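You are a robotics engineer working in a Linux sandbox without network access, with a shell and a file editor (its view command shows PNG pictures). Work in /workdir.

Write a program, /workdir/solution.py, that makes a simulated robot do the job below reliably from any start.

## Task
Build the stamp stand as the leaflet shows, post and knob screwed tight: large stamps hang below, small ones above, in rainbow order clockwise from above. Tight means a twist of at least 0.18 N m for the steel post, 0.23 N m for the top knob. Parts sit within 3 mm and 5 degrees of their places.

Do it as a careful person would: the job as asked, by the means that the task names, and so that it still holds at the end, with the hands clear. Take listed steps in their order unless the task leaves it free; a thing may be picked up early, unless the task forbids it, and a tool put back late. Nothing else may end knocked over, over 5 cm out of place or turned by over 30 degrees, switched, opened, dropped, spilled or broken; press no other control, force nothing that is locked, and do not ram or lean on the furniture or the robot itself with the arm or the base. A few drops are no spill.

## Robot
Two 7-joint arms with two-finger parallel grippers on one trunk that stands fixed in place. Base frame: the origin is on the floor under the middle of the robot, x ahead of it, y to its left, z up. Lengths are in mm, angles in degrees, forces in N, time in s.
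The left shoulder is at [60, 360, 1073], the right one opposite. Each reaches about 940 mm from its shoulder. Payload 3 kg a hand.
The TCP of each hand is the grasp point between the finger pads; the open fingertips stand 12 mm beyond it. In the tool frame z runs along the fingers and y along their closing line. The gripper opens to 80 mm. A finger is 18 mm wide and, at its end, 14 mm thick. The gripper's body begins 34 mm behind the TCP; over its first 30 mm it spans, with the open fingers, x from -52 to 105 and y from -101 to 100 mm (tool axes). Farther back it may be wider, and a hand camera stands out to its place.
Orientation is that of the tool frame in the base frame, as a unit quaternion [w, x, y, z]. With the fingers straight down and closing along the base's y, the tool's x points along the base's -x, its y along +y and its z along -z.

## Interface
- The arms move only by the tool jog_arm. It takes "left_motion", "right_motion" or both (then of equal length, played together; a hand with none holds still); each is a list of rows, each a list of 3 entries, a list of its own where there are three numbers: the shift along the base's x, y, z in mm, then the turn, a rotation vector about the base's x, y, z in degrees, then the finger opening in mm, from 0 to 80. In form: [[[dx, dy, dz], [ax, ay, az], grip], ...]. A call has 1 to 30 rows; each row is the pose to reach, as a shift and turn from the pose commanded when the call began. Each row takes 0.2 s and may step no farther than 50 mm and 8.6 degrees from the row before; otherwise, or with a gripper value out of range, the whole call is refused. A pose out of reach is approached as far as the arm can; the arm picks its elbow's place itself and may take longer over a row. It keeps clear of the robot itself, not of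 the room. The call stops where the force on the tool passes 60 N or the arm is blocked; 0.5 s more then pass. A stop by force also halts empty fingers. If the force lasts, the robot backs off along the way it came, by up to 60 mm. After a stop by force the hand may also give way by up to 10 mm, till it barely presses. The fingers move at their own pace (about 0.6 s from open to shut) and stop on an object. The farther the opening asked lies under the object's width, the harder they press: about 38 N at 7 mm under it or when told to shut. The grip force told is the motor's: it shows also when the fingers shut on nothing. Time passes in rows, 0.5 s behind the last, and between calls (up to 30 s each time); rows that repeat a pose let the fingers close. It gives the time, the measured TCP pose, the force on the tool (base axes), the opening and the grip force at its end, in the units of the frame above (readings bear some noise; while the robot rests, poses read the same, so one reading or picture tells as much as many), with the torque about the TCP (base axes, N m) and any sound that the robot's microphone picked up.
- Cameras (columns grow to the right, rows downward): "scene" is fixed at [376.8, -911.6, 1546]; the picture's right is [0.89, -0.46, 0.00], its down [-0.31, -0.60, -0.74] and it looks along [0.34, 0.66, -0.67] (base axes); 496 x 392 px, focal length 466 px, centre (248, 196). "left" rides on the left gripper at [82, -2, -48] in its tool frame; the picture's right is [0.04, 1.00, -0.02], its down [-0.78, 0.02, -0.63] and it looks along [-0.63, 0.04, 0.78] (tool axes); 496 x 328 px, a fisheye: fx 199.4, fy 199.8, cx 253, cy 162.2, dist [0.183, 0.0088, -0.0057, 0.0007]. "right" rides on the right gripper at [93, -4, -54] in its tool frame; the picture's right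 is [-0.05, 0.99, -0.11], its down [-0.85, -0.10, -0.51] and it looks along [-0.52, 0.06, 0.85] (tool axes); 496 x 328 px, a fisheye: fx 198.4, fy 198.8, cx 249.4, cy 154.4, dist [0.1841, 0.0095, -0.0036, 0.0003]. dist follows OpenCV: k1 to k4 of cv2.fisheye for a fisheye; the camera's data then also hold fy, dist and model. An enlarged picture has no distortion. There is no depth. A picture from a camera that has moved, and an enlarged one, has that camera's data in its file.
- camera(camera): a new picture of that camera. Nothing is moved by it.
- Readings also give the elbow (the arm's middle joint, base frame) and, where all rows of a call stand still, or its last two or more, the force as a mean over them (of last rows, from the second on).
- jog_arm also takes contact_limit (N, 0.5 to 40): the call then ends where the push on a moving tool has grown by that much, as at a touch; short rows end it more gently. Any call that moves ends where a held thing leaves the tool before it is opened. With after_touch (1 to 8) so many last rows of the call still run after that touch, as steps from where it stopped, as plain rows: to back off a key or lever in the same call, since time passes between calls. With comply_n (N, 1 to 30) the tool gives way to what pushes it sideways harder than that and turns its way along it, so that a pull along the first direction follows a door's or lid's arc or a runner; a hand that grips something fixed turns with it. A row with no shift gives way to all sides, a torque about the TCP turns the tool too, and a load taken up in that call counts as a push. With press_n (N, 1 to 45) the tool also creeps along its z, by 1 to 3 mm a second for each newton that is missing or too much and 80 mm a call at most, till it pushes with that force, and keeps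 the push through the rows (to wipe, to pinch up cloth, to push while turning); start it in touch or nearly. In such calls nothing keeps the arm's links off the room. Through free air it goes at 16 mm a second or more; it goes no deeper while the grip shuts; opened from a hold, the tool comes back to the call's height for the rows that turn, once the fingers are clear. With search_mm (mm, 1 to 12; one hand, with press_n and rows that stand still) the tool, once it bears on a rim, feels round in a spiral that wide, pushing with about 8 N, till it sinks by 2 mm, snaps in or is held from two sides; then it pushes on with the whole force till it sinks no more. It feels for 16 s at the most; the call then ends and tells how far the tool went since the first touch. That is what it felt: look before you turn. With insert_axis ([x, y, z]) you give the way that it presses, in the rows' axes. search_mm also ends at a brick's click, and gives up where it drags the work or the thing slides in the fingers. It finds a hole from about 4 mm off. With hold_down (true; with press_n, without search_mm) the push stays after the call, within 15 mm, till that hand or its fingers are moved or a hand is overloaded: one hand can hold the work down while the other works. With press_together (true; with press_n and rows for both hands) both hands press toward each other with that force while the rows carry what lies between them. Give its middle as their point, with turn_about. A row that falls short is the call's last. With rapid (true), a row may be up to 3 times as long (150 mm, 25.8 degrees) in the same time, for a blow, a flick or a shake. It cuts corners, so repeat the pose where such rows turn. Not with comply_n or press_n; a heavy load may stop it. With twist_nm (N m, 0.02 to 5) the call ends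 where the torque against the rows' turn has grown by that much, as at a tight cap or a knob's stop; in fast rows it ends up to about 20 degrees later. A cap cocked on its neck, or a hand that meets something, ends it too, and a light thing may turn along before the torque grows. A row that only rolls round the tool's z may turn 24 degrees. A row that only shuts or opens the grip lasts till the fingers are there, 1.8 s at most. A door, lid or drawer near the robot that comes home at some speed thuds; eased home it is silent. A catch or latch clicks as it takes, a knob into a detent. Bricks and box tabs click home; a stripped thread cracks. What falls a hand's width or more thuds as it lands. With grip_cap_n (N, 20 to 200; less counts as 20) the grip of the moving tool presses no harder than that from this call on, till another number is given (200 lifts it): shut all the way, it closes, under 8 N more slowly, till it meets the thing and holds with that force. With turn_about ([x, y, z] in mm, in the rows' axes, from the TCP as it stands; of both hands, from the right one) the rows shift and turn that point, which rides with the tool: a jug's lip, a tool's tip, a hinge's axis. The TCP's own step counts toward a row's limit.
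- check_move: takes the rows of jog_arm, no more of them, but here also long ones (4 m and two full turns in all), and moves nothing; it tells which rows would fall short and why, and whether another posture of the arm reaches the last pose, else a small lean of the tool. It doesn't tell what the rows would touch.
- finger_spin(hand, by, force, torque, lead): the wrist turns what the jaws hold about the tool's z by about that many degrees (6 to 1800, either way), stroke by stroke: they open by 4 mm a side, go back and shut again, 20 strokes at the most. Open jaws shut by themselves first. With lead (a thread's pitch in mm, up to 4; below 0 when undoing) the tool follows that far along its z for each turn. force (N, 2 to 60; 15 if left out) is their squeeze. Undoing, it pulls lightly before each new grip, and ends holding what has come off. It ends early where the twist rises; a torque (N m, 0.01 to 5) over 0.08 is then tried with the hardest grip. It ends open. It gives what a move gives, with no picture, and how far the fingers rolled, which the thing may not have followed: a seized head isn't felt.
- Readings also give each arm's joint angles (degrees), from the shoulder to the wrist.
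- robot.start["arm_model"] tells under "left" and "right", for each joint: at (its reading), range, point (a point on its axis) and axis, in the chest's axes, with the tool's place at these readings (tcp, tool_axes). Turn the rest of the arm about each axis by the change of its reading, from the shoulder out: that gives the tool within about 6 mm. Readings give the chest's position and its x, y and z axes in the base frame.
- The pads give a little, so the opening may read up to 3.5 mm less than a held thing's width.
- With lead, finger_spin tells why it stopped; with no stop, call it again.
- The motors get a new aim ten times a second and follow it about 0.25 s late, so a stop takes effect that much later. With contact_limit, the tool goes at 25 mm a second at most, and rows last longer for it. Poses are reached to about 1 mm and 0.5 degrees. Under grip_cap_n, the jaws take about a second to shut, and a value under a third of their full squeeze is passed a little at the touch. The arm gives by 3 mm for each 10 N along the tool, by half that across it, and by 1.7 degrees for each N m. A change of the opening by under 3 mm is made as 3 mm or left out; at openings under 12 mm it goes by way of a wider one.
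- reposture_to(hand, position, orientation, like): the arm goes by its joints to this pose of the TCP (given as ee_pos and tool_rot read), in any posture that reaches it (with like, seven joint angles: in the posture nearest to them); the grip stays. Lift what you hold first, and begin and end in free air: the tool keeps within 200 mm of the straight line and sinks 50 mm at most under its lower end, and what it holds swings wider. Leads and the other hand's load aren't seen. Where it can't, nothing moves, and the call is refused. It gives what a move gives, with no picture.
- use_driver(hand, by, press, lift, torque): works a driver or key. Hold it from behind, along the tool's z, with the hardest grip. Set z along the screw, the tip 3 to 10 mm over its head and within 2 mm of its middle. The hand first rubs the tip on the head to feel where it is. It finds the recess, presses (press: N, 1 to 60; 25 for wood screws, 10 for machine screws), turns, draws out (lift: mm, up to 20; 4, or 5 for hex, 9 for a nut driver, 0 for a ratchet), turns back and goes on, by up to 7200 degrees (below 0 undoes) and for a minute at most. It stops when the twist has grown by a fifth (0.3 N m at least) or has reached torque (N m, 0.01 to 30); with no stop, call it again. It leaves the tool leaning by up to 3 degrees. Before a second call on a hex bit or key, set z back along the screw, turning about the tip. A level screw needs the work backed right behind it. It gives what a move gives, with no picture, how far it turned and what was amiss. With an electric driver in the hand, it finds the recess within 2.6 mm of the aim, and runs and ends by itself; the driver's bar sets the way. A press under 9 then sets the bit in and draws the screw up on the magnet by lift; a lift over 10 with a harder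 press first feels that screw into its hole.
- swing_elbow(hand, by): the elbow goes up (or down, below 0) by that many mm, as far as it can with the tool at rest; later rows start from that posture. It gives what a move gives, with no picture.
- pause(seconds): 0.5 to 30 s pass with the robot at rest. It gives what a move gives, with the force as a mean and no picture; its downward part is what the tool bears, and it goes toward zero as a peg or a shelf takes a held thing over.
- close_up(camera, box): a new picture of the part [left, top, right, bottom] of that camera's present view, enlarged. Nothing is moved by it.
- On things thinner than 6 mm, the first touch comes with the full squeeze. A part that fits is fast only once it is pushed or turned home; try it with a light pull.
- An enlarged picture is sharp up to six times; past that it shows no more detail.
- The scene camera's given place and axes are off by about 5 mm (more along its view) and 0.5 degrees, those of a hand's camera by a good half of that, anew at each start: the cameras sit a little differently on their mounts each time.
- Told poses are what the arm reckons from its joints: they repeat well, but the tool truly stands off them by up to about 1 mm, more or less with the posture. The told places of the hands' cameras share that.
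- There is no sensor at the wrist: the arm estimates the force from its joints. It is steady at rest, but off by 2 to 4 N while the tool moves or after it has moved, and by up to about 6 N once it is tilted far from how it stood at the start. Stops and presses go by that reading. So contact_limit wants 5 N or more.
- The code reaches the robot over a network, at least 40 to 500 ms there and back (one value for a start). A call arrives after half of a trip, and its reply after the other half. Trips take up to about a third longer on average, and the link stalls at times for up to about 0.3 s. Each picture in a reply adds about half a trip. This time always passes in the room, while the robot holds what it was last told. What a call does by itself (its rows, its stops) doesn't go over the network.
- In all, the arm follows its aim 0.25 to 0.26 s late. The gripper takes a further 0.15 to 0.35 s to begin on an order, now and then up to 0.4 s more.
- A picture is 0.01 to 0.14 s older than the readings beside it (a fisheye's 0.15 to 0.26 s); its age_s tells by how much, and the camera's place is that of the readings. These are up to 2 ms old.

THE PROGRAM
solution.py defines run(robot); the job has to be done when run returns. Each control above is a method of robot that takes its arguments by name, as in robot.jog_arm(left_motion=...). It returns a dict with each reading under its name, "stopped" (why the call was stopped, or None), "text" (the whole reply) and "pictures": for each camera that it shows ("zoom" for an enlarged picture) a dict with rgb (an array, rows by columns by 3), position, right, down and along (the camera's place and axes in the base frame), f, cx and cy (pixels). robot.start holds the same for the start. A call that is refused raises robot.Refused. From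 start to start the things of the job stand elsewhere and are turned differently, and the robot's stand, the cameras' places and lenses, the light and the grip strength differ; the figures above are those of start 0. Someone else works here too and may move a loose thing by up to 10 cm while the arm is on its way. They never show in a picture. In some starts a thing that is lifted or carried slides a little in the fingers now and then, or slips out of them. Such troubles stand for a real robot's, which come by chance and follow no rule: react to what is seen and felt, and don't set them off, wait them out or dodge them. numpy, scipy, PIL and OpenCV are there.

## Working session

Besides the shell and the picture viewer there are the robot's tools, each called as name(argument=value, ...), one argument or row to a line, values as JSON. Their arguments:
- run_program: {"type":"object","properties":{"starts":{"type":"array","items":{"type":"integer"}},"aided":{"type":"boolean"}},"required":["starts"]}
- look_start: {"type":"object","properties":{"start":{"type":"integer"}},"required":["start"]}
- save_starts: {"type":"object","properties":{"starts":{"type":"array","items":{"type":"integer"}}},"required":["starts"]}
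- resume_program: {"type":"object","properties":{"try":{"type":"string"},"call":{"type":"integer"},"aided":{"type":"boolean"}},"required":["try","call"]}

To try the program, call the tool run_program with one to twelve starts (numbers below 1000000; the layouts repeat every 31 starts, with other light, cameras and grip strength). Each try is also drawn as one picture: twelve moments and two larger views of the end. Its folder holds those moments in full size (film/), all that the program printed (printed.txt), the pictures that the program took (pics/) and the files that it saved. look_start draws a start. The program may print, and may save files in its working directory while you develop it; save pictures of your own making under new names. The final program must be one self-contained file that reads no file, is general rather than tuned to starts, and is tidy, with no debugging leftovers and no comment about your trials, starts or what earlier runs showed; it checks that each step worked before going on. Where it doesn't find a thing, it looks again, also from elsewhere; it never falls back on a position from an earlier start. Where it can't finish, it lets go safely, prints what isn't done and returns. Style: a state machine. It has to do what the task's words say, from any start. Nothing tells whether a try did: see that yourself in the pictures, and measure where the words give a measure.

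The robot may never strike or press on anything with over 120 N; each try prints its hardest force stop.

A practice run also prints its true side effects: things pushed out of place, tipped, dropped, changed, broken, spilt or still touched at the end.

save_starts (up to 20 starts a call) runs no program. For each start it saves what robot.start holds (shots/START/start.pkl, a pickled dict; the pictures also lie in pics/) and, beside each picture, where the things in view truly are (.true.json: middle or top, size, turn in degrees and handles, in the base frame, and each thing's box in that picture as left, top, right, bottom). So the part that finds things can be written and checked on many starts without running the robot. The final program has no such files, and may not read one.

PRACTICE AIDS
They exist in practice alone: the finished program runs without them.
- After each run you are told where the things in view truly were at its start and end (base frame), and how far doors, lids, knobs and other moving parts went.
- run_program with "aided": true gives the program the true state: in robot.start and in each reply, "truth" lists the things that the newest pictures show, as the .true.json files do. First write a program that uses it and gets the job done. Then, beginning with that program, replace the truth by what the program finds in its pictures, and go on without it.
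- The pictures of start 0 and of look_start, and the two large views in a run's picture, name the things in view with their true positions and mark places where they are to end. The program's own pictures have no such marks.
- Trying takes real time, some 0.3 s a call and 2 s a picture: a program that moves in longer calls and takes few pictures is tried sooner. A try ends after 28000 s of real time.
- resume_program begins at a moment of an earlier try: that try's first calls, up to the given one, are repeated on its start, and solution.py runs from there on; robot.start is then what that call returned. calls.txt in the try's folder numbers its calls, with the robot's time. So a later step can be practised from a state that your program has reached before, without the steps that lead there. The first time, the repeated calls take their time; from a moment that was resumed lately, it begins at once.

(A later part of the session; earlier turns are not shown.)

```bash
cd /workdir/dev && cat c_find.py d_arm.py
```

```text
# ---------------------------------------------------------------- finding things

WORK_AREA = ((240.0, 1060.0), (-900.0, 700.0))
LEAFLET_COLUMNS, LEAFLET_ROWS = (-132.0, 0.0, 132.0), (36.0, 64.0, 118.0, 208.0)
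OTHER_SIZE = {"large stamp": "small stamp", "small stamp": "large stamp"}
GOOD_FIT, SURE_FIT = 0.5, 0.6


def work_grid(step, z):
    x, y = np.meshgrid(*(np.arange(low, high, step) for low, high in WORK_AREA), indexing="ij")
    return np.stack([x, y, np.full_like(x, z)], -1)


def find_desk_height(views):
    """The level at which neighbouring views agree best on what is dark."""
    def discord(z):
        grid, differing, shared = work_grid(6.0, z), 0.0, 1.0
        seen = [(view.shows(pixels), sample(view.stuff["black"], pixels)) for view in views for pixels in [view.project(grid)]]
        for (shown_a, a), (shown_b, b) in zip(seen, seen[1:]):
            differing += abs(a - b)[shown_a & shown_b].sum()
            shared += (shown_a & shown_b).sum()
        return differing / shared

    eye = min(view.T[2, 3] for view in views)
    rough = min(np.arange(eye - 560, eye - 240, 10.0), key=discord)
    return min(rough + np.arange(-8.0, 9.0, 2.0), key=discord)


def find_leaflet(views, foot):
    """The pose of the leaflet's lower edge (x away from the reader), by its grid of pictures."""
    back, side, yaw = (a.ravel() for a in np.meshgrid(np.arange(60.0, 300, 6), np.arange(-240.0, 241, 10), np.arange(-27.0, 28, 3)))
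    away, left = heading(yaw), heading(yaw + 90)
    edge = foot.origin + back[:, None] * away + side[:, None] * left
    slope = away * np.sin(np.radians(LEAFLET_LEAN)) + Z * np.cos(np.radians(LEAFLET_LEAN))
    total, count = np.zeros(len(yaw)), np.full(len(yaw), 6.0)
    for view in views:
        light = cv2.GaussianBlur(view.rgb.min(2), (0, 0), 2.5)
        for column, row in itertools.product(LEAFLET_COLUMNS, LEAFLET_ROWS):
            pixels = view.project(edge + slope * row + left * (column + np.array([0, -52, 52]))[:, None, None])
            ink, *paper = sample(light, pixels)
            shown = view.shows(pixels).all(0)
            total += shown * np.clip(np.minimum(*paper) - ink, -20, 70)
            count += shown
    rating = total / count
    if rating.max() < 20:
        return None
    weights = np.maximum(rating - 0.93 * rating.max(), 0)
    return pose(np.average(edge, 0, weights), turn(Z * np.average(yaw, 0, weights)))


def resting_poses(part, fallen):
    """The ways in which the part can rest on a level z = 0, with its key piece over the origin."""
    if not fallen:
        tilts = [np.eye(3)]
    elif part.kind in PLATES:
        tilts = []
    else:
        (_, foot_radius, _, foot_top), *_ = cylinders = part.cylinders()
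        _, key_radius, key_low, key_top = cylinders[KEY_PIECE[part.kind]]
        slant = np.degrees(np.arctan2(foot_radius - key_radius, key_top - foot_top)) if part.colour else 0.0
        tilts = [turn(Z * yaw) @ turn(Y * (90 + slant)) for yaw in range(0, 360, 12)]
        tilts += [turn(Y * 180)] * (part.kind == "knob")
    _, _, low, high = part.cylinders()[KEY_PIECE[part.kind]]
    poses = []
    for R in tilts:
        key = R[:, 2] * (low + high) / 2
        poses.append(pose([-key[0], -key[1], -part.at(pose(rotation=R)).lowest], R))
    return poses


def likeness_at(part, shifts, views):
    """For each shift of the part, how well the views show its materials there and not around it."""
    total, count = np.zeros(len(shifts)), np.full(len(shifts), 0.3)
    spokes = heading(np.arange(0.0, 360.0, 17.2 if part.kind in PLATES else 36.0))[:, None]
    rings = ((0.85 if part.kind in PLATES else 0.62, 0), (1.08, 5))
    pieces = [piece for piece in part.cylinders() if piece[1] > 0.3 * part.radius and piece[0] != "light"]
    for view in views:
        rating, shown = 0.0, view.sees(part.centre + shifts, 8)
        for material, radius, low, high in pieces:
            middle = part.origin + part.axis * (low + high) / 2 + shifts[shown]
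            ray = unit(middle - view.T[:3, 3])
            side = unit(np.cross(ray, part.axis))
            cosine = abs(ray @ part.axis)[:, None]
            length = (high - low) / 2 * np.sqrt(1 - np.minimum(cosine, 1) ** 2) + radius * cosine
            inside, outside = (
                view.likeness(view.project(middle + spokes[..., :1] * side * (radius * share + more)
                                           + spokes[..., 1:2] * np.cross(ray, side) * (length * share + more)),
                              material, part.hues).mean(0) for share, more in rings)
            rating = rating + (inside - outside) / len(pieces)
        total[shown] += rating
        count += shown
    return total / count


def candidates(part, views, level, fallen=False, others=(), most=7):
    """Likely poses of a part that rests on the given level, the likeliest first."""
    material, radius, low, high = part.cylinders()[KEY_PIECE[part.kind]]
    rated, shifts = [], {}
    for T in resting_poses(part, fallen):
        height = round(T[2, 3] + T[2, 2] * (low + high) / 2)
        if height not in shifts:
            grid = work_grid(3.0 + radius / 20, level).reshape(-1, 3)
            keys = grid + Z * height
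            votes = sum(view.sees(keys) * (view.likeness(view.project(keys), material, part.hues) - 0.25) for view in views)
            grid = grid[votes > 0]
            for other in others:
                grid = grid[other.distance(grid + Z * height) > 0.5 * min(radius, 12.0)]
            shifts[height] = grid
        if len(shifts[height]):
            rating = likeness_at(part.at(T), shifts[height], views)
            rated += [(rating[k], shifts[height][k], T) for k in np.argsort(-rating)[:600] if rating[k] > 0.12]
    best = []
    for rating, shift, T in sorted(rated, key=lambda entry: -entry[0]):
        if len(best) < most and all(norm(shift - other) > 1.2 * radius for other, _ in best):
            best.append((shift, shifted(T, shift)))
    return [part.at(T) for _, T in best]


def turn_to_slots(disc, views):
    """Turns a disc to where its slots show in the views."""
    angles = np.arange(-30.0, 30.0, 1.5)
    spokes = heading(angles[:, None, None] + np.arange(0, 360, 60)[:, None]) * (disc.radius - np.array([[5], [11], [17]]))
    points = apply(disc.T, spokes + Z * PLATE / 2)
    light = sum((view.shows(pixels) * (1 - sample(view.stuff["black"], pixels))).sum((1, 2))
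                for view in views for pixels in [view.project(points)])
    disc.T = turned(disc.T, disc.axis * angles[ndimage.gaussian_filter1d(light, 2, mode="wrap").argmax()])


def desk_freedoms(part):
    return ON_DESK if part.upright and "disc" not in part.kind else (*ON_DESK, pivot(Z))


def settle(part, views, others, reach=6.0):
    """Fits a part that rests on the desk to the views and tells whether it is really there."""
    others = [other for other in others if str(other) != str(part)]
    if "disc" in part.kind:
        turn_to_slots(part, views)
    fit([part], views, desk_freedoms(part), others, reach)
    if part.kind in OTHER_SIZE and part.score >= GOOD_FIT:
        twin = part.at(part.T)
        twin.kind = OTHER_SIZE[part.kind]
        if fit([twin], views, desk_freedoms(part), others, 2.0) > part.score + 0.02:
            part.score = 0.0
    return part.score >= GOOD_FIT


def find(part, views, desk, others, fallen=False):
    """Looks for the part all over the desk. Returns its likeness at the best place, if there is one."""
    levels = [desk + POST_BLOCK * part.scale] * (part.kind == "post" and not fallen) + [desk]
    best = None
    for guess in (guess for level in levels for guess in candidates(part, views, level, fallen, others)):
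        if settle(guess, views, others) and (best is None or guess.score > best.score):
            best = guess
            if best.score > 0.85 and part.kind != "post":
                break
    return best


def rough_fit(part, view):
    """The part fitted to one view with its size left free, which needs no calibrated camera."""
    trial = part.at(part.T)
    for reach in (18.0, 10.0, 4.0):
        if "disc" in part.kind:
            turn_to_slots(trial, [view])
        fit([trial], [view], (*desk_freedoms(trial), GROW), reach=reach)
    return trial


def first_sight(kind, scale, views, desk, others):
    """Finds the foot or a disc before the cameras are calibrated."""
    sightings = []
    for guess in candidates(Part(kind, pose(), scale), views, desk, others=others, most=5):
        trials = [rough_fit(guess, view) for view in views if Outline(guess, view).share > 0.6]
        trials = sorted((trial for trial in trials if abs(trial.scale / scale - 1) < 0.13), key=lambda trial: -trial.score)
        if trials and trials[0].score > GOOD_FIT:
            sightings.append((np.mean([trial.score for trial in trials[:2]]), trials[0]))
    return max(sightings, key=lambda entry: entry[0])[1] if sightings else None


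def hue_of(stamp, views, others):
    pixels = [(view, view.project(stamp.point(61.0) + RING * 5)) for view in views if Outline(stamp, view, others).share > 0.2]
    hues = [hue for view, at in pixels for hue in sample(view.hue, at, nearest=True)[view.tint(at, stamp.hues) > 0.3]]
    return np.median(hues) if hues else stamp.hue


def tell_colours_apart(stamps, views):
    """Gives the stamps of each size their colours in the order of their hues."""
    for kind in OTHER_SIZE:
        tier = sorted((stamp for stamp in stamps if stamp.kind == kind), key=lambda stamp: RAINBOW.index(stamp.colour))
        seen = sorted(((hue_of(stamp, views, stamps), stamp.T) for stamp in tier), key=lambda entry: entry[0])
        for stamp, (hue, T) in zip(tier, seen):
            stamp.hue, stamp.T = hue, T


def measure_hold(part, hold, view, others):
    """The pose of a held part in the tool frame, which may have slid or swung since it was gripped."""
    closing = view.tool[:3, 1]
    across = unit(np.cross(closing, Z))
    spin = [pivot((view.tool @ hold)[:3, 2])] * ("disc" in part.kind)
    best, to_beat = hold, GOOD_FIT
    guesses = [(0, 0, 0.04, 2.5, 0.06)] + [(drop, swung, 0.08, 4.0, 0.03) for drop in (0, 6, 12, 18, 24) for swung in (0, 15, -15)]
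    for drop, swung, play, reach, lead in guesses:
        trial = part.at(shifted(turned(view.tool @ hold, closing * swung, view.tool[:3, 3]), -drop * Z))
        if spin:
            turn_to_slots(trial, [view])
        if fit([trial], [view], [slide(Z), slide(closing), play * slide(across), pivot(closing), *spin], others, reach) > to_beat:
            best, to_beat = inverse(view.tool) @ trial.T, trial.score + lead
        if trial.score > 0.85:
            break
    return best


# ---------------------------------------------------------------- the arms

DOWN = np.diag([-1.0, 1.0, -1.0])
WRIST_BACK, WRIST_ASIDE = 207.0, 88.0
LEAST_STRETCH, EASY_STRETCH, MOST_STRETCH = 260.0, 695.0, 714.0
ROLL_RANGE = {"left": (-185.0, 95.0), "right": (-95.0, 185.0)}
USUAL_POSTURE = (-15.0, -38.0, 0.0, 145.0, 0.0, 72.0, -15.0)
ROW_MM, ROW_DEGREES, MOST_ROWS = 42.0, 8.0, 30
WIDE_BOX = (95.0, 0.0, 405.0, 260.0)


class Trouble(Exception):
    """A move or a check didn't go as planned."""


def tool_axes(yaw, tilt=0.0):
    """Fingers down, the camera looking toward `yaw`, the fingertips tilted that way by `tilt`."""
    return turn(Z * yaw) @ turn(-Y * tilt) @ DOWN


def eased(rows, ramp=3):
    """Shares of a way, row by row, that take about `rows` rows at full speed and begin and end gently."""
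    if rows <= 0:
        return np.ones(1)
    for count in itertools.count(1):
        k = np.arange(1, count + 1)
        speeds = np.minimum(np.minimum(k, k[::-1]) / ramp, 1)
        if speeds.sum() >= rows:
            return np.cumsum(speeds) / speeds.sum()


class Arm:
    """One arm with its gripper and its camera."""

    def __init__(self, robot, hand, readings):
        self.robot, self.hand, self.readings = robot, hand, readings
        self.side = 1 if hand == "left" else -1
        self.shoulder = np.array(readings["chest position"]) + [60.0, 360.0 * self.side, 0.0]
        self.lens = robot.start["pictures"][hand]
        self.mount = inverse(self.T) @ camera_pose(self.lens)
        self.white = None
        self.opening = min(self.gap, 80.0)

    @property
    def T(self):
        w, *vector = self.readings[f"{self.hand}_tool_rot"]
        return pose(self.readings[f"{self.hand}_ee_pos"], Rotation.from_quat([*vector, w]).as_matrix())

    @property
    def gap(self):
        return self.readings[f"{self.hand}_finger_gap"]

    def azimuth(self, point):
        return bearing(point - self.shoulder)

    def attitude(self, T):
        """The tool's lean (a rotation vector) and its yaw, counted the way that the wrist can roll."""
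        return swing(-Z, T[:3, 2]), self.azimuth(T[:3, 3]) + self.roll(T)

    def roll(self, T):
        """How far the tool's yaw is from the direction in which the arm reaches out."""
        middle = sum(ROLL_RANGE[self.hand]) / 2
        yaw = np.degrees(np.arctan2(-T[1, 0] - T[0, 1], T[1, 1] - T[0, 0]))
        return middle + wrap(yaw - self.azimuth(T[:3, 3]) - middle)

    def stretch(self, T):
        """The distance from the shoulder to the wrist."""
        flange = T[:3, 3] - WRIST_BACK * T[:3, 2] - self.shoulder
        along = flange @ T[:3, 2]
        return np.hypot(along, norm(flange - along * T[:3, 2]) - WRIST_ASIDE)

    def reaches(self, T, leeway=0.0):
        low, high = ROLL_RANGE[self.hand]
        return low - leeway <= self.roll(T) <= high + leeway and LEAST_STRETCH - leeway < self.stretch(T) < MOST_STRETCH + leeway / 4

    def way(self, start, end, step=ROW_MM, ramp=3):
        """The poses, row by row, of a straight move."""
        (lean, yaw), (end_lean, end_yaw) = self.attitude(start), self.attitude(end)
        shift = end[:3, 3] - start[:3, 3]
        turning = abs(end_yaw - yaw) + 0.6 * norm(end_lean - lean)
        shares = eased(max(norm(shift) / step, max(turning, 1.2 * norm(end_lean - lean)) / ROW_DEGREES), ramp)
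        return [pose(start[:3, 3] + k * shift, turn(lean + k * (end_lean - lean)) @ tool_axes(yaw + k * (end_yaw - yaw)))
                for k in shares]

    def rows(self, start, poses):
        """The poses as rows of a jog. Turns past half a circle go on the way that they began."""
        rows, vector = [], np.zeros(3)
        for T in poses:
            short = turn_vector(T[:3, :3] @ start[:3, :3].T)
            long = short - 360 * unit(short)
            vector = long if norm(long - vector) < norm(short - vector) else short
            rows.append([(T[:3, 3] - start[:3, 3]).tolist(), vector.tolist(), float(self.opening)])
        return rows

    def call(self, control, **arguments):
        reply = getattr(self.robot, control)(**arguments)
        self.readings.update(reply)
        return reply

    def play(self, poses, **options):
        """Runs through the poses, one to a row. Returns why the move was stopped, if it was."""
        for first in range(0, len(poses), MOST_ROWS):
            rows = self.rows(poses[first - 1] if first else self.T, poses[first:first + MOST_ROWS])
            reply = self.call("jog_arm", **{f"{self.hand}_motion": rows}, **options)
            if reply["stopped"]:
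                return reply["stopped"]
        return None

    def through(self, stations, step=ROW_MM, ramp=2):
        stations = (self.T, *stations)
        return [T for a, b in zip(stations, stations[1:]) for T in self.way(a, b, step, ramp)]

    def can_go(self, *stations):
        """Whether the robot itself finds the way through the stations within reach."""
        poses = self.through(stations)
        poses = poses[::-int(np.ceil(len(poses) / MOST_ROWS))][::-1]
        return "every row is in reach" in self.robot.check_move(**{f"{self.hand}_motion": self.rows(self.T, poses)})["text"]

    def move(self, *stations, step=ROW_MM):
        """Goes through the stations in straight lines, through free air."""
        stopped = self.play(self.through(stations, step))
        if not stopped and not self.is_at(stations[-1]) and self.is_at(stations[-1], 12.0):
            stopped = self.play(self.through(stations[-1:], step))
        if stopped or not self.is_at(stations[-1]):
            raise Trouble(f"the {self.hand} arm didn't arrive ({stopped or 'out of reach'})")

    def creep(self, *stations, step=5.0, limit=10.0):
        """Goes slowly through the stations. Returns whether it was stopped by a touch on the way."""
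        stopped = self.play(self.through(stations, step, ramp=1), contact_limit=limit)
        if stopped and "left the tool" in stopped:
            raise Trouble(f"the {self.hand} hand lost its hold")
        return bool(stopped)

    def is_at(self, T, tolerance=4.0):
        return norm(self.T[:3, 3] - T[:3, 3]) < tolerance and norm(turn_vector(self.T[:3, :3] @ T[:3, :3].T)) < tolerance

    def unwind(self):
        """Brings the arm back into its usual posture if it has drifted far from it."""
        if abs(self.readings[f"{self.hand}_joint angles"][2]) > 70:
            with contextlib.suppress(self.robot.Refused):
                self.call("reposture_to", hand=self.hand, position=self.T[:3, 3].tolist(),
                          orientation=list(self.readings[f"{self.hand}_tool_rot"]), like=list(USUAL_POSTURE))

    def grip(self, opening):
        self.opening = float(np.clip(opening, 0, 80))
        self.play([self.T])

    def picture(self, box=WIDE_BOX):
        return self.robot.close_up(camera=self.hand, box=[float(edge) for edge in box])["pictures"]["zoom"]

    def box_around(self, point, radius):
        """The part of the fisheye picture that shows a ball of this radius."""
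        centre = apply(inverse(self.T @ self.mount), point)
        across = unit(np.cross(Y, centre))
        rim = centre + radius * np.array([across, -across, np.cross(unit(centre), across), np.cross(across, unit(centre))])
        angle = np.radians(angle_between(rim, Z))[:, None]
        spread = angle * (1 + sum(k * angle ** (2 * n + 2) for n, k in enumerate(self.lens["dist"])))
        pixels = [self.lens["cx"], self.lens["cy"]] + self.lens["f"] * spread * unit(rim[:, :2])
        size = np.array(self.lens["rgb"].shape[1::-1])
        return np.r_[np.clip(pixels.min(0), 0, size - 60), np.clip(pixels.max(0), 60, size)]

    def look(self, point=None, radius=None):
        """An enlarged view of the ball round a point, or a wide view."""
        self.call("pause", seconds=0.5)
        picture = self.picture() if point is None else self.picture(self.box_around(point, radius))
        if self.white is None:
            self.white = white_of(picture)
        return View(picture, self.T, self.mount, self.gap, self.white)
```

```bash
cd /workdir/dev && cat e_scene.py f_plan.py
```

```text
# ---------------------------------------------------------------- the scene

STEPS = ("large disc", "post", "large stamp", "small disc", "knob", "small stamp")
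CARRIER = {
    "large disc": ("foot", SHOULDER), "post": ("large disc", HUB_TOP), "large stamp": ("large disc", PLATE - HEAD_UNDER),
    "small disc": ("post", SHOULDER), "knob": ("small disc", HUB_TOP), "small stamp": ("small disc", PLATE - HEAD_UNDER),
}
STUD_OF = {"large disc": "foot", "post": "foot", "small disc": "post", "knob": "post"}
MONITOR_BEHIND = 215.0


@functools.lru_cache(maxsize=None)
def surface_points(kind):
    points = []
    for _, radius, low, high in Part(kind, pose(), 1.0).cylinders():
        for z in np.linspace(low, high, int((high - low) / 16) + 2):
            for r in np.arange(radius, 3.0, -12.0) if z == high else [radius]:
                points.append(heading(np.linspace(0, 360, 6 + int(0.55 * r), endpoint=False)) * r + Z * z)
    return np.concatenate(points)


def sheet_points(corner, across, up, step):
    a, b = np.meshgrid(*(np.linspace(0, 1, int(norm(side) / step) + 2) for side in (across, up)))
    return corner + np.outer(a, across) + np.outer(b, up)


def move_together(parts, motion):
    for part in parts:
        part.T = motion @ part.T


class Scene:
    """What is known of the desk: the stand so far, the loose parts and those yet to be found."""

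    def __init__(self, desk, foot, discs, leaflet):
        self.desk, self.leaflet = desk, leaflet
        self.stand, self.loose = [foot], list(discs)
        self.missing = [Part(kind, foot.T, foot.scale, colour) for kind in OTHER_SIZE for colour in RAINBOW]
        self.missing += [Part(kind, foot.T, foot.scale) for kind in ("post", "knob")]
        self.stand_known = True
        self.area, self.block = None, None
        width, slope = (LEAFLET_WIDTH + 8) * Y, turn(Y * LEAFLET_LEAN) @ Z * LEAFLET_LENGTH
        self.fixed = apply(leaflet, np.concatenate([
            sheet_points(-width / 2 - 5 * X, width, slope, 12.0),
            sheet_points(-width / 2 + 5 * Z, width, X * slope[0], 25.0),
            sheet_points(MONITOR_BEHIND * X - 420 * Y, 760 * Y, 430 * Z, 22.0)]))

    @property
    def foot(self):
        return self.stand[0]

    @property
    def lead(self):
        """The part by which the stand is measured: its uppermost disc, or the bare foot."""
        return self.mounted("small disc") or self.mounted("large disc") or self.foot

    @property
    def known(self):
        return self.stand + self.loose

    def mounted(self, kind):
        return next((part for part in self.stand if part.kind == kind), None)

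    def put(self, part, group=None):
        """Files the part under the stand, the loose or the missing parts; under none while it is held."""
        for parts in (self.stand, self.loose, self.missing):
            if part in parts and part.kind != "foot":
                parts.remove(part)
        if group is not None and part.kind != "foot":
            group.append(part)

    def set_measures(self, desk, scale):
        for part in self.known + self.missing:
            part.T, part.scale = pose([*part.origin[:2], desk], part.T[:3, :3]), scale
        self.desk = desk

    def mark_out(self):
        """Notes the area that the kit lies in, which is sure to be desk, and the post's block."""
        points = np.concatenate([part.origin + RING * part.radius for part in self.known])
        self.area = cv2.convexHull(np.float32(points[:, :2]))
        post = next((part for part in self.loose if part.kind == "post"), None)
        if post is not None:
            self.block = post.origin.copy()
            self.fixed = np.concatenate([self.fixed, post.origin + np.outer([0, 8, 16, 24], Z)])

    def obstacles(self, without=()):
        parts = [part for part in self.known if part not in without]
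        return np.concatenate([self.fixed] + [apply(part.T, surface_points(part.kind) * part.scale) for part in parts])

    def place_of(self, part):
        """The pose in which the part belongs on the stand. A stamp's x axis points out of its slot."""
        kind, height = CARRIER[part.kind]
        carrier = self.mounted(kind)
        if not part.colour:
            yaw = (self.mounted("large disc") or part).yaw
            return pose([*self.mounted(STUD_OF[part.kind]).origin[:2], carrier.point(height)[2]], turn(Z * yaw))
        yaw = carrier.yaw - 60 * RAINBOW.index(part.colour)
        return pose(carrier.point(height) + heading(yaw) * (carrier.radius - SEAT_DEPTH * part.scale), turn(Z * yaw))

    def off_place(self, part):
        """How far the part is shifted from its place, and how far its slots are turned from the lower disc's."""
        place = self.place_of(part)
        return part.origin - place[:3, 3], wrap(part.yaw - bearing(place[:3, 0]), 60) * (part.kind == "small disc")

    def sits_well(self, part, most_shift=1.8, most_angle=2.0):
        shift, angle = self.off_place(part)
        return abs(angle) < most_angle and (not part.colour or norm(shift) < most_shift)

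    def find_on_stand(self, part, view):
        """Measures a disc on its stud or a stamp in its slot. False if it isn't there."""
        place, others = self.place_of(part), self.known
        for out in (0, 6, 12, 18) if part.colour else (0,):
            trial = part.at(pose(place[:3, 3] + out * place[:3, 0], turn(Z * part.yaw)))
            if not part.colour:
                turn_to_slots(trial, [view])
            fit([trial], [view], desk_freedoms(trial) + (slide(Z),) * (not part.colour), others)
            if trial.score >= GOOD_FIT and abs(trial.origin[2] - place[2, 3]) < 3.5:
                yaw = bearing(place[:3, 0]) + wrap(trial.yaw - bearing(place[:3, 0]), 60)
                part.T = pose(trial.origin, turn(Z * yaw))
                return True
        return False

    def free_spots(self, part, room):
        """Places on the desk with this much room all round."""
        spots = work_grid(12.0, self.desk).reshape(-1, 3)
        spots = spots[[cv2.pointPolygonTest(self.area, (x, y), True) > part.radius - 25 for x, y, _ in spots]]
        points = self.obstacles([part])
        gaps = cKDTree(points[points[:, 2] < self.desk + 130, :2]).query(spots[:, :2])[0]
        if self.block is not None:
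            gaps = np.minimum(gaps, norm(spots - self.block) - 65)
        return spots[gaps > room], gaps[gaps > room]

    def observe(self, view, held=()):
        """Brings the scene up to date with a view."""
        view.leaflet = self.leaflet
        if all(part.kind != "foot" for part in held):
            self.follow_stand(view, held)
        for part in list(self.loose):
            others = [*self.known, *held]
            if view.pixels_per_mm(part.centre) > 0.75 and Outline(part, view, others).share > (0.35 if part.kind in PLATES else 0.6):
                trial = part.at(part.T)
                part.score = fit([trial], [view], desk_freedoms(part), others, reach=4.0)
                if part.score >= GOOD_FIT:
                    part.T = trial.T
                elif part.score < 0.35:
                    self.put(part, self.missing)
        self.look_for_missing([view], held)

    def look_for_missing(self, views, held=()):
        for view in views:
            view.leaflet = self.leaflet
        for part in list(self.missing):
            may_be_mounted = self.stand_known and part.kind not in SCREWED and self.mounted(CARRIER[part.kind][0])
            if may_be_mounted and self.find_on_stand(part, views[-1]):
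                self.put(part, self.stand)
        for fallen in (False, True):
            for sought in list(self.missing):
                found = find(sought, views, self.desk, [*self.known, *held], fallen)
                if found is not None and (found.score >= SURE_FIT or len(views) > 1 and not fallen):
                    part = self.identify(found, views) if sought.colour else sought
                    part.T, part.score = found.T, found.score
                    self.put(part, self.loose)

    def identify(self, stamp, views):
        """Which of the missing stamps this one is, by its hue and by where they were last seen."""
        hue = hue_of(stamp, views, self.known)
        return min((part for part in self.missing if (part.kind, part.hues) == (stamp.kind, stamp.hues)),
                   key=lambda part: abs(part.hue - hue) - 30 * (norm(part.origin - stamp.origin) < 10))

    def follow_stand(self, view, held):
        """Measures the stand, and looks for it if it isn't where it was."""
        if self.stand_known:
            shown = [part for part in self.stand[::-1] if part.kind in PLATES and view.pixels_per_mm(part.centre) > 0.75
                     and unit(view.T[:3, 3] - part.origin)[2] > 0.28 and Outline(part, view, [*self.known, *held]).share > 0.3]
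            self.stand_known = not shown or any(self.fit_stand(part, part.T, view, held) for part in shown)
        if not self.stand_known:
            lead = self.lead
            guesses = [lead] + candidates(lead, [view], lead.origin[2], others=self.loose, most=3)
            guesses += candidates(self.foot, [view], self.desk, others=self.loose, most=3)
            places = (self.likeliest_turn(lead, np.r_[guess.origin[:2], lead.origin[2]], view) for guess in guesses)
            self.stand_known = any(self.fit_stand(lead, T, view, held, 12.0) for T in places)

    def fit_stand(self, plate, T, view, held, reach=5.0):
        """Fits one of the stand's plates, beginning at the pose T. Only the uppermost one makes fine corrections."""
        T = shifted(T, Z * (self.desk - self.foot.origin[2]))
        others = [*(part.at(T @ inverse(plate.T) @ part.T) for part in self.stand), *self.loose, *held]
        trial, freedoms = plate.at(T), (*desk_freedoms(plate), 0.15 * slide(Z))
        if fit([trial], [view], freedoms, others, reach) < 0.85 and "disc" in plate.kind:
            second = trial.at(trial.T)
            turn_to_slots(second, [view])
            if fit([second], [view], freedoms, others) > trial.score + 0.03:
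                trial = second
        if trial.score >= SURE_FIT and (plate is self.lead or norm(trial.origin - plate.origin) > 4):
            move_together(self.stand, trial.T @ inverse(plate.T))
        return trial.score >= SURE_FIT

    def follow_lower_tier(self, view):
        """Measures how the large disc and its stamps are turned against the small disc."""
        tier = [part for part in self.stand if part.kind.startswith("large")]
        trials = [[part.at(turned(part.T, Z * angle, tier[0].origin)) for part in tier] for angle in (0, 7, 14)]
        best = max(trials, key=lambda trial: fit(trial, [view], desk_freedoms(tier[0]), self.known))
        if best[0].score >= SURE_FIT:
            move_together(tier, best[0].T @ inverse(tier[0].T))

    def likeliest_turn(self, lead, origin, view):
        """The pose of the stand's leading part at this place, turned by its slots and the stamps' colours."""
        trial = lead.at(pose(origin, lead.T[:3, :3]))
        if "disc" in lead.kind:
            turn_to_slots(trial, [view])

        def colours_seen(T):
            heads = [(part.hues, apply(T @ inverse(lead.T), part.point(HEAD_TOP - 5) + RING * 7)) for part in self.stand if part.colour]
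            return sum((view.sees(head) & (view.tint(view.project(head), hues) > 0.45)).mean() for hues, head in heads)

        step = max(range(-2, 4), key=lambda step: colours_seen(turned(trial.T, Z * 60 * step)) - 0.15 * np.sqrt(abs(step)))
        return turned(trial.T, Z * 60 * step)


# ---------------------------------------------------------------- planning

HAND_BOXES = (
    ((-22, -103, -60), (22, 103, -33)),
    ((-33, -103, -106), (33, 103, -55)),
    ((-54, -19, -84), (-28, 19, -43)),
    ((25, -20, -104), (80, 20, -66)),
    ((-50, -92, -160), (50, 92, -104)),
    ((-62, -62, -270), (62, 62, -160)),
)
GRASP_TILTS = {"stamp": (0, 8, 15, 22, 30, 38, 45, -15, -25, -35, -45, -55), "disc": (0, 10, -12, -22, -32),
               "other": (0, 15, 28, -15, -30, -42, -52)}
LYING_TILTS = (-48, -43, 0)
HOVER, LIFT, SLOT_LIFT, STUD_GAP, SPARE_OPENING = 60.0, 40.0, 12.0, 18.0, 13.0
EASY_COST = 16.0
LEAST_ROOM, AMPLE_ROOM, TRAVEL_ROOM = 2.5, 12.0, 16.0

Grasp = collections.namedtuple("Grasp", "cost part arm tilt T")


def fingertip_depth(tilt):
    return 12 * np.cos(np.radians(tilt)) + 9 * abs(np.sin(np.radians(tilt)))


def grasp_height(part, tilt):
    """How far above its lower end an upright part is gripped."""
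    if part.colour:
        return HEAD_UNDER * part.scale + 2.5 + fingertip_depth(tilt)
    if "disc" in part.kind:
        return PLATE * part.scale + 1.8 + fingertip_depth(tilt)
    return KNOB_UNDER * part.scale + 8 if part.kind == "knob" else STUD_TOP * part.scale - 30


def hover_over(T):
    return shifted(T, -HOVER * T[:3, 2])


class Planner:
    """Chooses grasps and ways that the arms can reach and that keep them clear of everything."""

    def __init__(self, scene, arms):
        self.scene, self.arms = scene, arms
        self.banned = []

    def room(self, arm, T, points, opening, held=None):
        """The least distance from the arm, and from what it holds (in the tool frame), to the points."""
        camera = arm.mount[:3, 3] - 11 * arm.mount[:3, 2]
        boxes = np.array([*HAND_BOXES, (camera - 19, camera + 19), *finger_boxes(opening)], float)
        middles, halves = boxes.mean(1), (boxes[:, 1] - boxes[:, 0]) / 2
        lowest = T[2, 3] + middles @ T[2, :3] - halves @ abs(T[2, :3])
        room = min(30.0, lowest[:len(HAND_BOXES) + 1].min() - self.scene.desk)
        local = (points - T[:3, 3]) @ T[:3, :3]
        local = local[(abs(local[:, 0]) < 150) & (abs(local[:, 1]) < 130)]
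        near = local[local[:, 2] < 40]
        if len(near):
            room = min(room, norm(np.maximum(abs(near[:, None] - middles) - halves, 0)).min())
        if held is not None and len(local):
            room = min(room, held.distance(local).min())
        flange = T[:3, 3] - WRIST_BACK * T[:3, 2]
        tall = points[points[:, 2] > flange[2] - 95] - flange
        if len(tall):
            forearm = unit(arm.shoulder - flange)
            room = min(room, norm(tall - np.outer(np.clip(tall @ forearm, 0, 400), forearm)).min() - 62)
        return room

    def cost(self, arm, poses, points, opening, held=None):
        """How awkward a run through the poses is; infinite if it can't be done. `held` counts at the first."""
        last = poses[-1]
        if not all(arm.reaches(T) for T in (poses[0], last)) or any(
                arm is other and norm(T[:3, 3] - last[:3, 3]) < 15 and norm(turn_vector(T[:3, :3].T @ last[:3, :3])) < 16
                for other, T in self.banned):
            return np.inf
        room = np.inf
        for T in poses[::-1]:
            room = min(room, self.room(arm, T, points, opening, held if T is poses[0] else None))
            if room < LEAST_ROOM:
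                return np.inf
        return (max(0.0, AMPLE_ROOM - room) + np.interp(arm.stretch(last), (630, EASY_STRETCH, MOST_STRETCH), (0, 4, 9))
                + 0.05 * angle_between(last[:3, 2], -Z) + 0.02 * abs(arm.roll(last)))

    def grasps(self, part, without=None):
        """The best grasp of the part for each arm and each tilt of the tool, as if `without` weren't there."""
        if part in self.scene.stand[1:]:
            without = self.scene.mounted(CARRIER[part.kind][0])
        points = self.scene.obstacles([part, without])
        points = points[norm((points - part.origin)[:, :2]) < 420]
        tilts, yaws = GRASP_TILTS.get(part.kind.split()[-1], GRASP_TILTS["other"]), range(0, 360, 12)
        if not part.upright and abs(part.axis[2]) < 0.7:
            tilts, yaws = LYING_TILTS, [bearing(part.axis), bearing(-part.axis)]
        found = []
        for arm, tilt in itertools.product(self.arms, tilts):
            if part.upright:
                point = part.origin + part.axis * grasp_height(part, tilt)
            else:
                point = part.origin + part.axis * np.mean(part.cylinders()[GRIP_PIECE[part.kind]][2:])
                point[2] = max(point[2], self.scene.desk + 2 + fingertip_depth(tilt))
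            if arm.stretch(pose(point, tool_axes(arm.azimuth(point), abs(tilt)))) > MOST_STRETCH:
                continue
            options = []
            for T in (pose(point, tool_axes(yaw, tilt)) for yaw in yaws):
                if T[:3, 2] @ part.axis < 0.3 or part.axis[2] < -0.7:
                    way = [hover_over(T), shifted(T, -T[:3, 2] * HOVER / 3), shifted(T, Z * LIFT), T]
                    options.append(Grasp(self.cost(arm, way, points, part.grip_width + SPARE_OPENING), part, arm, tilt, T))
            found += sorted(options, key=lambda grasp: grasp.cost)[:1]
        return sorted((grasp for grasp in found if np.isfinite(grasp.cost)), key=lambda grasp: grasp.cost)

    def way_in(self, part, place, hold, spin, on_desk=False):
        """The tool's poses that bring a held part to a place, turned by `spin` about its own axis."""
        if on_desk:
            offsets = [LIFT * Z, 0 * Z]
        elif part.colour:
            out = place[:3, 0] * (SEAT_DEPTH * part.scale + part.radius + 9)
            offsets = [out + SLOT_LIFT * Z, SLOT_LIFT * Z, 0 * Z]
        else:
            offsets = [(self.scene.mounted(STUD_OF[part.kind]).point(STUD_TOP)[2] + STUD_GAP - place[2, 3]) * Z, 0 * Z]
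        return [shifted(turned(place, Z * spin), offset) @ inverse(hold) for offset in offsets]

    def placing(self, arm, part, hold, place, on_desk=False):
        """The cost and the spin of the best way to bring a held part to a place."""
        points = self.scene.obstacles([part] if on_desk else [part, self.scene.mounted(CARRIER[part.kind][0])])
        points = points[norm((points - place[:3, 3])[:, :2]) < 420]
        if not on_desk and not part.colour:
            points = points[norm((points - place[:3, 3])[:, :2]) > 20]
        options = []
        for spin in range(0, 360, 60 if part.kind == "small disc" and not on_desk else 12):
            way = self.way_in(part, place, hold, spin, on_desk)
            cost = self.cost(arm, way, points, part.grip_width + SPARE_OPENING, part.at(hold))
            if part.colour and not on_desk:
                cost += 0.02 * abs(wrap(bearing(way[-1][:3, 0]) - bearing(place[:3, 0])))
            options.append((cost, spin))
        return min(options)

    def best_direct(self, grasps, place):
        """The grasp with which one hand best takes a part all the way to a place, and what that costs
        on top of the part's easiest grasp."""
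        best = np.inf, None
        for grasp in grasps:
            cost = grasp.cost - grasps[0].cost + 10 * (grasp.tilt != 0 and grasp.part.kind in SCREWED)
            if cost < best[0] - 2:
                cost += self.placing(grasp.arm, grasp.part, inverse(grasp.T) @ grasp.part.T, place)[0]
                if cost < best[0]:
                    best = cost, grasp
        return best

    def next_move(self, grasps):
        """How far to turn the stand first, if at all, and the grasp to go on with; None if there is none."""
        def options(angle):
            motion = turned(pose(), -angle * Z, self.scene.foot.origin)
            found = [self.best_direct(choice, motion @ self.scene.place_of(part)) for part, choice in grasps.items()]
            return sorted(found, key=lambda option: option[0])

        now = options(0)
        if now[0][0] < EASY_COST or not next(iter(grasps)).colour:
            return 0, now[0][1]
        turns = {angle: options(angle) for angle in range(30, 271, 30)}
        angle = min(turns, key=lambda angle: sum(min(cost, 2.5 * EASY_COST) for cost, _ in turns[angle]))
        return (angle, turns[angle][0][1]) if turns[angle][0][0] < now[0][0] - 4 else (0, now[0][1])

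    def clearing_move(self, grasps):
        """A grasp for moving a part to a handier place: one that is due, or else one that is in the way of those."""
        options = [choice[0] for choice in grasps.values() if choice]
        if options:
            return min(options, key=lambda grasp: grasp.cost)
        pairs = sorted(((part, other) for part in grasps for other in self.scene.loose if other not in grasps),
                       key=lambda pair: norm(pair[0].origin - pair[1].origin))
        pairs = [(part, other) for part, other in pairs if norm(part.origin - other.origin) < 220]
        for _, other in sorted(pairs, key=lambda pair: not self.grasps(*pair)):
            for grasp in self.grasps(other):
                return grasp
        raise Trouble(f"the {next(iter(grasps))} can't be gripped")

    def resting_place(self, arm, part, hold):
        """A free place and spin to set a held part down at, upright if it can be, and handy for the stand."""
        foot = self.scene.foot
        builder = min(self.arms, key=lambda other: norm(foot.origin - other.shoulder))
        for lean in (0, 12, 90, 108):
            spots, gaps = self.scene.free_spots(part, part.height + 10 if lean >= 90 else part.radius + 12)
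            far = norm((spots - builder.shoulder)[:, :2]) - (740 if part is foot else 690)
            way = norm((spots - part.origin)[:, :2])
            rating = way + 300 * (way < 35) + 6 * np.maximum(far, 0) + 4 * np.maximum(part.radius + 55 - gaps, 0)
            leaning = turn(unit(swing(hold[:3, 2], -Z)) @ hold[:3, :3] * -lean)
            tried = []
            for spot in spots[np.argsort(rating)]:
                if len(tried) < 40 and norm(spot - arm.shoulder) < 950 and all(norm(spot - other) > 30 for other in tried):
                    tried.append(spot)
                    place = pose(spot - Z * part.at(pose(rotation=leaning)).lowest, leaning)
                    cost, spin = self.placing(arm, part, hold, place, on_desk=True)
                    if cost < EASY_COST:
                        return place, spin
        raise Trouble(f"there is no place to set the {part} down")

    def route(self, arm, goal, held=None, without=()):
        """The stations of a clear way to the goal, as low over the desk as there is one."""
        points, start = self.scene.obstacles(without), arm.T
        ends = [(T, self.room(arm, T, points, arm.gap, held)) for T in (start, goal)]

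        def clear(a, b):
            for T in arm.way(a, b, step=22.0, ramp=1):
                needed = min(TRAVEL_ROOM, *(room - 1 + 0.15 * max(0.0, norm(T[:3, 3] - end[:3, 3]) - 40
                                            + 2 * norm(turn_vector(T[:3, :3].T @ end[:3, :3]))) for end, room in ends))
                if not arm.reaches(T, 8.0) or self.room(arm, T, points, arm.gap, held) < needed:
                    return False
            return True

        def raised(T, height, back):
            T = shifted(T, Z * (height - T[2, 3]))
            return shifted(T, -heading(arm.azimuth(T[:3, 3])) * max(back, 1.1 * (arm.stretch(T) - EASY_STRETCH)))

        if clear(start, goal):
            return [goal]
        for rise, back in itertools.product(range(0, 330, 30), (0.0, 70.0)):
            height = max(start[2, 3], goal[2, 3]) + rise
            stations = [raised(start, height, back), raised(goal, height, back), goal]
            if clear(*stations[:2]) and clear(start, stations[0]) and clear(*stations[1:]):
                return stations
        return None
```

```bash
cd /workdir/dev && sed -n 1,300p g_job.py
```

```text
# ---------------------------------------------------------------- the job

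OVERVIEW_HEIGHT = 1115.0
OVERVIEWS = ((440.0, 10.0), (380.0, 0.0), (490.0, 14.0))
CALIBRATION_POSES = ((-70, 0, 290), (-70, 0, 165), (0, 18, 165), (85, 0, 165), (165, -22, 165))
SEARCH_GRID = tuple(itertools.product((500.0, 780.0), (-620.0, -360.0, -100.0, 160.0, 400.0)))
STROKE, THREAD_TURNS = 270.0, (2.5, 8.0)
SNUG_TWIST, PROOF_TWIST, MOST_TWIST = 0.4, 0.33, 0.8
MOST_VISITS, MOST_ADJUSTMENTS = 20, 3


class Job:
    """The state machine. Each state is a method that returns the next state, or None at the end."""

    def __init__(self, robot):
        readings = dict(robot.start)
        self.robot = robot
        self.arms = [Arm(robot, hand, readings) for hand in HANDS]
        self.arm = self.arms[1]
        self.scene = self.planner = None
        self.views, self.measures = [], {}
        self.overviews = itertools.cycle(OVERVIEWS)
        self.part = self.grasp = self.hold = None
        self.relay, self.spin, self.stand_turn = False, 0.0, 0.0
        self.way_out = []
        self.wound = 0.0
        self.tight, self.inspected = set(), set()
        self.misses, self.adjustments = collections.Counter(), collections.Counter()

    def run(self):
        state, visits, last_trouble = self.survey, collections.Counter(), "the work doesn't get on"
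        while state is not None:
            visits[state, self.part] += 1
            if visits[state, self.part] > MOST_VISITS:
                print(f"Giving up: {last_trouble}.")
                state = self.finish
            try:
                state = state()
            except (Trouble, self.robot.Refused) as trouble:
                state, last_trouble = self.recover, trouble

    # ------------------------------------------------------------ moves and looks that the states share

    def held(self):
        return [] if self.hold is None else [self.part.at(self.arm.T @ self.hold)]

    def travel(self, goal, purpose=None, opening=None):
        """Takes the working arm to the goal. If it can't get there, the pose `purpose` isn't chosen again."""
        arm = self.arm
        if opening is not None:
            arm.opening = opening
        held = None if self.hold is None else self.part.at(self.hold)
        stations = self.planner.route(arm, goal, held, [self.part] if held else [])
        if stations is None or not arm.can_go(*stations, *([] if purpose is None else [purpose])):
            self.planner.banned.append((arm, goal if purpose is None else purpose))
            raise Trouble(f"the {arm.hand} arm has no way to the {self.part}")
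        arm.move(*stations)

    def park(self, arm):
        self.arm = arm
        goal = pose([400.0, 500.0 * arm.side, OVERVIEW_HEIGHT], tool_axes(0.0))
        if not arm.is_at(goal, 30.0):
            self.travel(goal)
            arm.unwind()

    def use(self, arm):
        """Makes this the working arm, with the other one out of its way."""
        self.park(self.arms[1 - self.arms.index(arm)])
        self.arm = arm
        return arm

    def look(self, point=None, radius=None, beside=()):
        """Takes a picture and measures in it the held part, the stand and the loose parts."""
        view = self.arm.look(point, radius)
        if self.hold is not None:
            self.hold = measure_hold(self.part, self.hold, view, self.scene.known)
        self.scene.observe(view, [*self.held(), *beside])
        if point is not None and (self.scene.missing or not self.scene.stand_known):
            self.scene.observe(self.arm.look(), [*self.held(), *beside])
        return view

    def go_and_look(self, point, roll, height=230.0, radius=None):
        """Looks at a point from nearby, with the hand rolled so far from its usual yaw."""
        arm = self.use(min(self.arms, key=lambda arm: norm(point - arm.shoulder) - 150 * (arm is self.arm)))
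        yaw = arm.azimuth(point) - arm.side * roll
        T = pose(point - 70 * heading(yaw) + height * Z, tool_axes(yaw))
        points = self.scene.obstacles()
        while arm.stretch(T) > EASY_STRETCH or self.planner.room(arm, T, points, 80.0) < 25:
            T = shifted(T, 10 * Z - 15 * heading(arm.azimuth(T[:3, 3])))
        self.travel(T)
        return self.look(None if radius is None else point, radius)

    def look_at_stand(self, roll):
        view = self.go_and_look(self.scene.lead.origin - 20 * Z, roll, 140.0, 125.0)
        if self.scene.stand_known and self.scene.mounted("small disc"):
            self.scene.follow_lower_tier(view)
        return view

    def take(self, grasp):
        """Closes the fingers on a part, looking twice on the way in whether things are still as planned."""
        part, arm, scene, T = grasp.part, self.use(grasp.arm), self.scene, grasp.T
        self.travel(hover_over(T), T, part.grip_width + SPARE_OPENING)
        for short in (24.0, 0.0):
            before = {other: other.T for other in scene.known}
            self.look(*(self.stand_ball() if part in scene.stand else () if part.kind in PLATES else (part.centre, part.radius + 60)))
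            if not scene.stand_known or scene.missing or any(norm(other.origin - was[:3, 3]) > 8 for other, was in before.items()):
                raise Trouble(f"things have moved near the {part}")
            T = shifted(T, part.origin - before[part][:3, 3]) if part.upright else part.T @ inverse(before[part]) @ T
            self.way_out = [hover_over(T)]
            if arm.creep(shifted(T, -short * T[:3, 2])):
                raise Trouble(f"the fingers met something at the {part}")
        self.close_on(part)

    def close_on(self, part):
        self.arm.grip(0)
        if abs(self.arm.gap + 1 - part.grip_width) > 4.5:
            raise Trouble(f"the fingers didn't close on the {part}")

    def carry(self, part):
        """Notes that the part now rides with the hand, midway between the fingers."""
        self.hold = inverse(self.arm.T) @ part.T
        self.hold[1, 3] = 0.0
        self.scene.put(part)

    def release(self):
        """Opens the fingers and draws the hand back."""
        arm = self.arm
        if self.hold is not None:
            self.part.T, self.hold = arm.T @ self.hold, None
        self.way_out = [hover_over(arm.T)]
        arm.grip(max(arm.gap, self.part.grip_width) + SPARE_OPENING - 2)
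        self.back_out()

    def back_out(self):
        way, self.way_out = self.way_out, []
        if way:
            self.arm.move(*way, step=12.0)

    def stand_ball(self):
        lead = self.scene.lead
        return lead.centre, lead.radius + 35

    def line_up(self, back):
        """Brings the held part near its place and measures both. Returns the way in, or None if it has changed."""
        def way_in():
            return self.planner.way_in(self.part, self.scene.place_of(self.part), self.hold, self.spin)

        planned = way_in()
        self.travel(shifted(planned[0], back), planned[-1])
        self.look()
        way = way_in()
        change = inverse(planned[0]) @ way[0]
        return way if self.scene.stand_known and norm(change[:3, 3]) < 7 and norm(turn_vector(change[:3, :3])) < 5 else None

    def miss(self, what):
        """The trouble of a part that missed its place. Every second time it is set down and gripped anew."""
        self.misses[self.part] += 1
        self.relay = self.misses[self.part] % 2 == 0 or "disc" in self.part.kind
        return Trouble(f"the {self.part} {what}")

    def top_grasp(self, part, angle):
        """A grasp along the axis of the post or the knob, from which the hand can roll clockwise by the angle."""
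        point = part.origin + Z * grasp_height(part, 0)
        arm = min(self.arms, key=lambda arm: max(arm.stretch(pose(point, DOWN)), 660 + (arm is not self.arm)))
        low, high = ROLL_RANGE[arm.hand]
        return Grasp(0.0, part, arm, 0, pose(point, tool_axes(arm.azimuth(point) + np.clip(angle / 2, low + 5 + angle, high - 5))))

    def stroke(self, angle, speed, sink, **options):
        """Rolls clockwise by `speed` a row while aiming `sink` mm lower. Returns the angle and whether it stopped."""
        arm, start = self.arm, self.arm.T
        self.way_out = [hover_over(start)]
        angles = np.linspace(0, angle, int(np.ceil(abs(angle) / speed)) + 1)
        poses = [shifted(turned(start, start[:3, 2] * a), -Z * (sink + (sink > 0) * THREAD_PITCH * a / 360)) for a in angles]
        stopped = arm.play([poses[0], *poses, shifted(poses[-1], Z * sink)], **options)
        return arm.attitude(start)[1] - arm.attitude(arm.T)[1], bool(stopped)

    def roll_left(self):
        """How far the hand can still roll clockwise."""
        return self.arm.roll(self.arm.T) - ROLL_RANGE[self.arm.hand][0] - 5

    def regrip(self):
        """Opens the fingers, rolls back for a full stroke and closes them again on the post or the knob."""
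        arm, part = self.arm, self.part
        arm.grip(part.grip_width + SPARE_OPENING)
        start, angle = arm.T, STROKE - self.roll_left()
        rolls = [turned(start, -start[:3, 2] * angle * share) for share in eased(abs(angle) / 22, 2)]
        thread_left = max(1.0, THREAD_PITCH * (4.5 - self.wound / 360))
        height = self.scene.place_of(part)[2, 3] + grasp_height(part, 0) + thread_left
        goal = pose([*part.origin[:2], height], tool_axes(arm.attitude(start)[1] + angle))
        if arm.play(rolls):
            raise Trouble(f"the hand met something at the {part}")
        arm.move(goal)
        self.close_on(part)

    # ------------------------------------------------------------ states: getting to know the desk

    def survey(self):
        """Looks over the desk from above and finds its height, the foot, the discs and the leaflet."""
        (left, right), (x, tilt) = self.arms, next(self.overviews)
        self.views = []
        for arm, y in ((right, -520.0), (left, 0.0), (left, 280.0), (right, -250.0)):
            rise = Z * max(0.0, OVERVIEW_HEIGHT - 60 - arm.T[2, 3])
            arm.move(shifted(arm.T, rise), pose([x, y, OVERVIEW_HEIGHT], tool_axes(0.0, tilt)))
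            self.views.append((arm, arm.look()))
        views = sorted((view for _, view in self.views), key=lambda view: view.T[1, 3])
        desk, parts = find_desk_height(views), []
        for kind in PLATES:
            parts.append(first_sight(kind, parts[0].scale if parts else 1.0, views, desk, parts))
            if parts[-1] is None:
                raise Trouble(f"the {kind} isn't to be seen")
        leaflet = find_leaflet(views, parts[0])
        if leaflet is None:
            raise Trouble("the leaflet isn't to be seen")
        self.scene = Scene(desk, parts[0], parts[1:], leaflet)
        self.planner = Planner(self.scene, self.arms)
        return self.calibrate

    def calibrate(self):
        """Looks at a large part from all round, to learn how a camera sits, the desk's height and the kit's scale."""
        arm = next((arm for arm in self.arms[::-1] if arm not in self.measures), None)
        if arm is None:
            return self.take_stock
        self.use(arm)
        part = min(self.scene.known, key=lambda part: norm(part.origin - arm.shoulder))
        azimuth, views = arm.azimuth(part.origin), []
        for roll, tilt, height in CALIBRATION_POSES:
            T = pose(part.origin + Z * height, tool_axes(azimuth - arm.side * roll, tilt))
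            self.travel(shifted(T, -heading(azimuth) * max(20 + 1.5 * abs(tilt), 1.1 * (arm.stretch(T) - 680))))
            views.append(arm.look(part.point(10.0), 110.0))
            if rough_fit(part, views[-1]).score < GOOD_FIT:
                raise Trouble(f"the {part} isn't where it was")
        if fit_mount(part, views, ()) < 0.7:
            raise Trouble(f"the {arm.hand} camera's views don't agree")
        arm.mount = views[0].mount
        self.measures[arm] = part.origin[2], part.scale
        return self.calibrate

    def take_stock(self):
        """Finds the small parts in the survey's views."""
        for arm, view in self.views:
            view.mount = arm.mount
        self.scene.set_measures(*np.mean(list(self.measures.values()), 0))
        self.scene.look_for_missing([view for _, view in self.views])
        return self.search

    def search(self):
        """Looks from other places until nothing is missing."""
        scene = self.scene
        last_seen = (scene.missing[0] if scene.missing and scene.stand_known else scene.foot).origin
        outlooks = [(last_seen[:2], roll) for roll in (0, 80, -70, 160)] * (scene.area is not None)
        outlooks += [(spot, roll) for roll in (0, 80) for spot in SEARCH_GRID]
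        for spot, roll in outlooks:
            if scene.stand_known and not scene.missing:
                break
            with contextlib.suppress(Trouble):
                self.views.append((self.arm, self.go_and_look(np.array([*spot, scene.desk]), roll)))
        if scene.missing or not scene.stand_known:
            print(f"Not found: the {scene.missing[0] if scene.missing else 'stand'}.")
            return self.finish
        if scene.area is None:
            tell_colours_apart([part for part in scene.loose if part.colour], [view for _, view in self.views])
            scene.mark_out()
        return self.choose

    # ------------------------------------------------------------ states: building

    def choose(self):
        """Decides what comes next in the leaflet's order, and how to get at it."""
        scene, planner = self.scene, self.planner
        if self.hold is not None:
            return self.deliver
        if scene.missing or not scene.stand_known:
            return self.search
        top = scene.stand[-1].kind
        for self.part in (part for part in scene.stand[1:] if part.kind == top):
            if top in SCREWED and self.part not in self.tight:
                return self.screw
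            if not scene.sits_well(self.part) and self.adjustments[self.part] < MOST_ADJUSTMENTS:
                return self.adjust
        if top in OTHER_SIZE and top not in self.inspected and all(part.kind != top for part in scene.loose):
            return self.inspect
        if not scene.loose:
            return self.finish
        if top == "foot" and min(arm.stretch(pose(scene.foot.point(2 * STUD_TOP), DOWN)) for arm in self.arms) > EASY_STRETCH + 10:
            return self.plan_relay({scene.foot: planner.grasps(scene.foot)})
        step = min(STEPS.index(part.kind) for part in scene.loose)
        grasps = {part: planner.grasps(part) for part in scene.loose if part.kind == STEPS[step]}
        self.stand_turn, self.grasp = planner.next_move(grasps)
        if self.grasp is None:
            return self.plan_relay(grasps)
        self.part, self.relay = self.grasp.part, False
        return self.turn_stand if self.stand_turn else self.fetch

    def plan_relay(self, grasps):
        self.grasp = self.planner.clearing_move(grasps)
        self.part, self.relay = self.grasp.part, True
        return self.fetch
```

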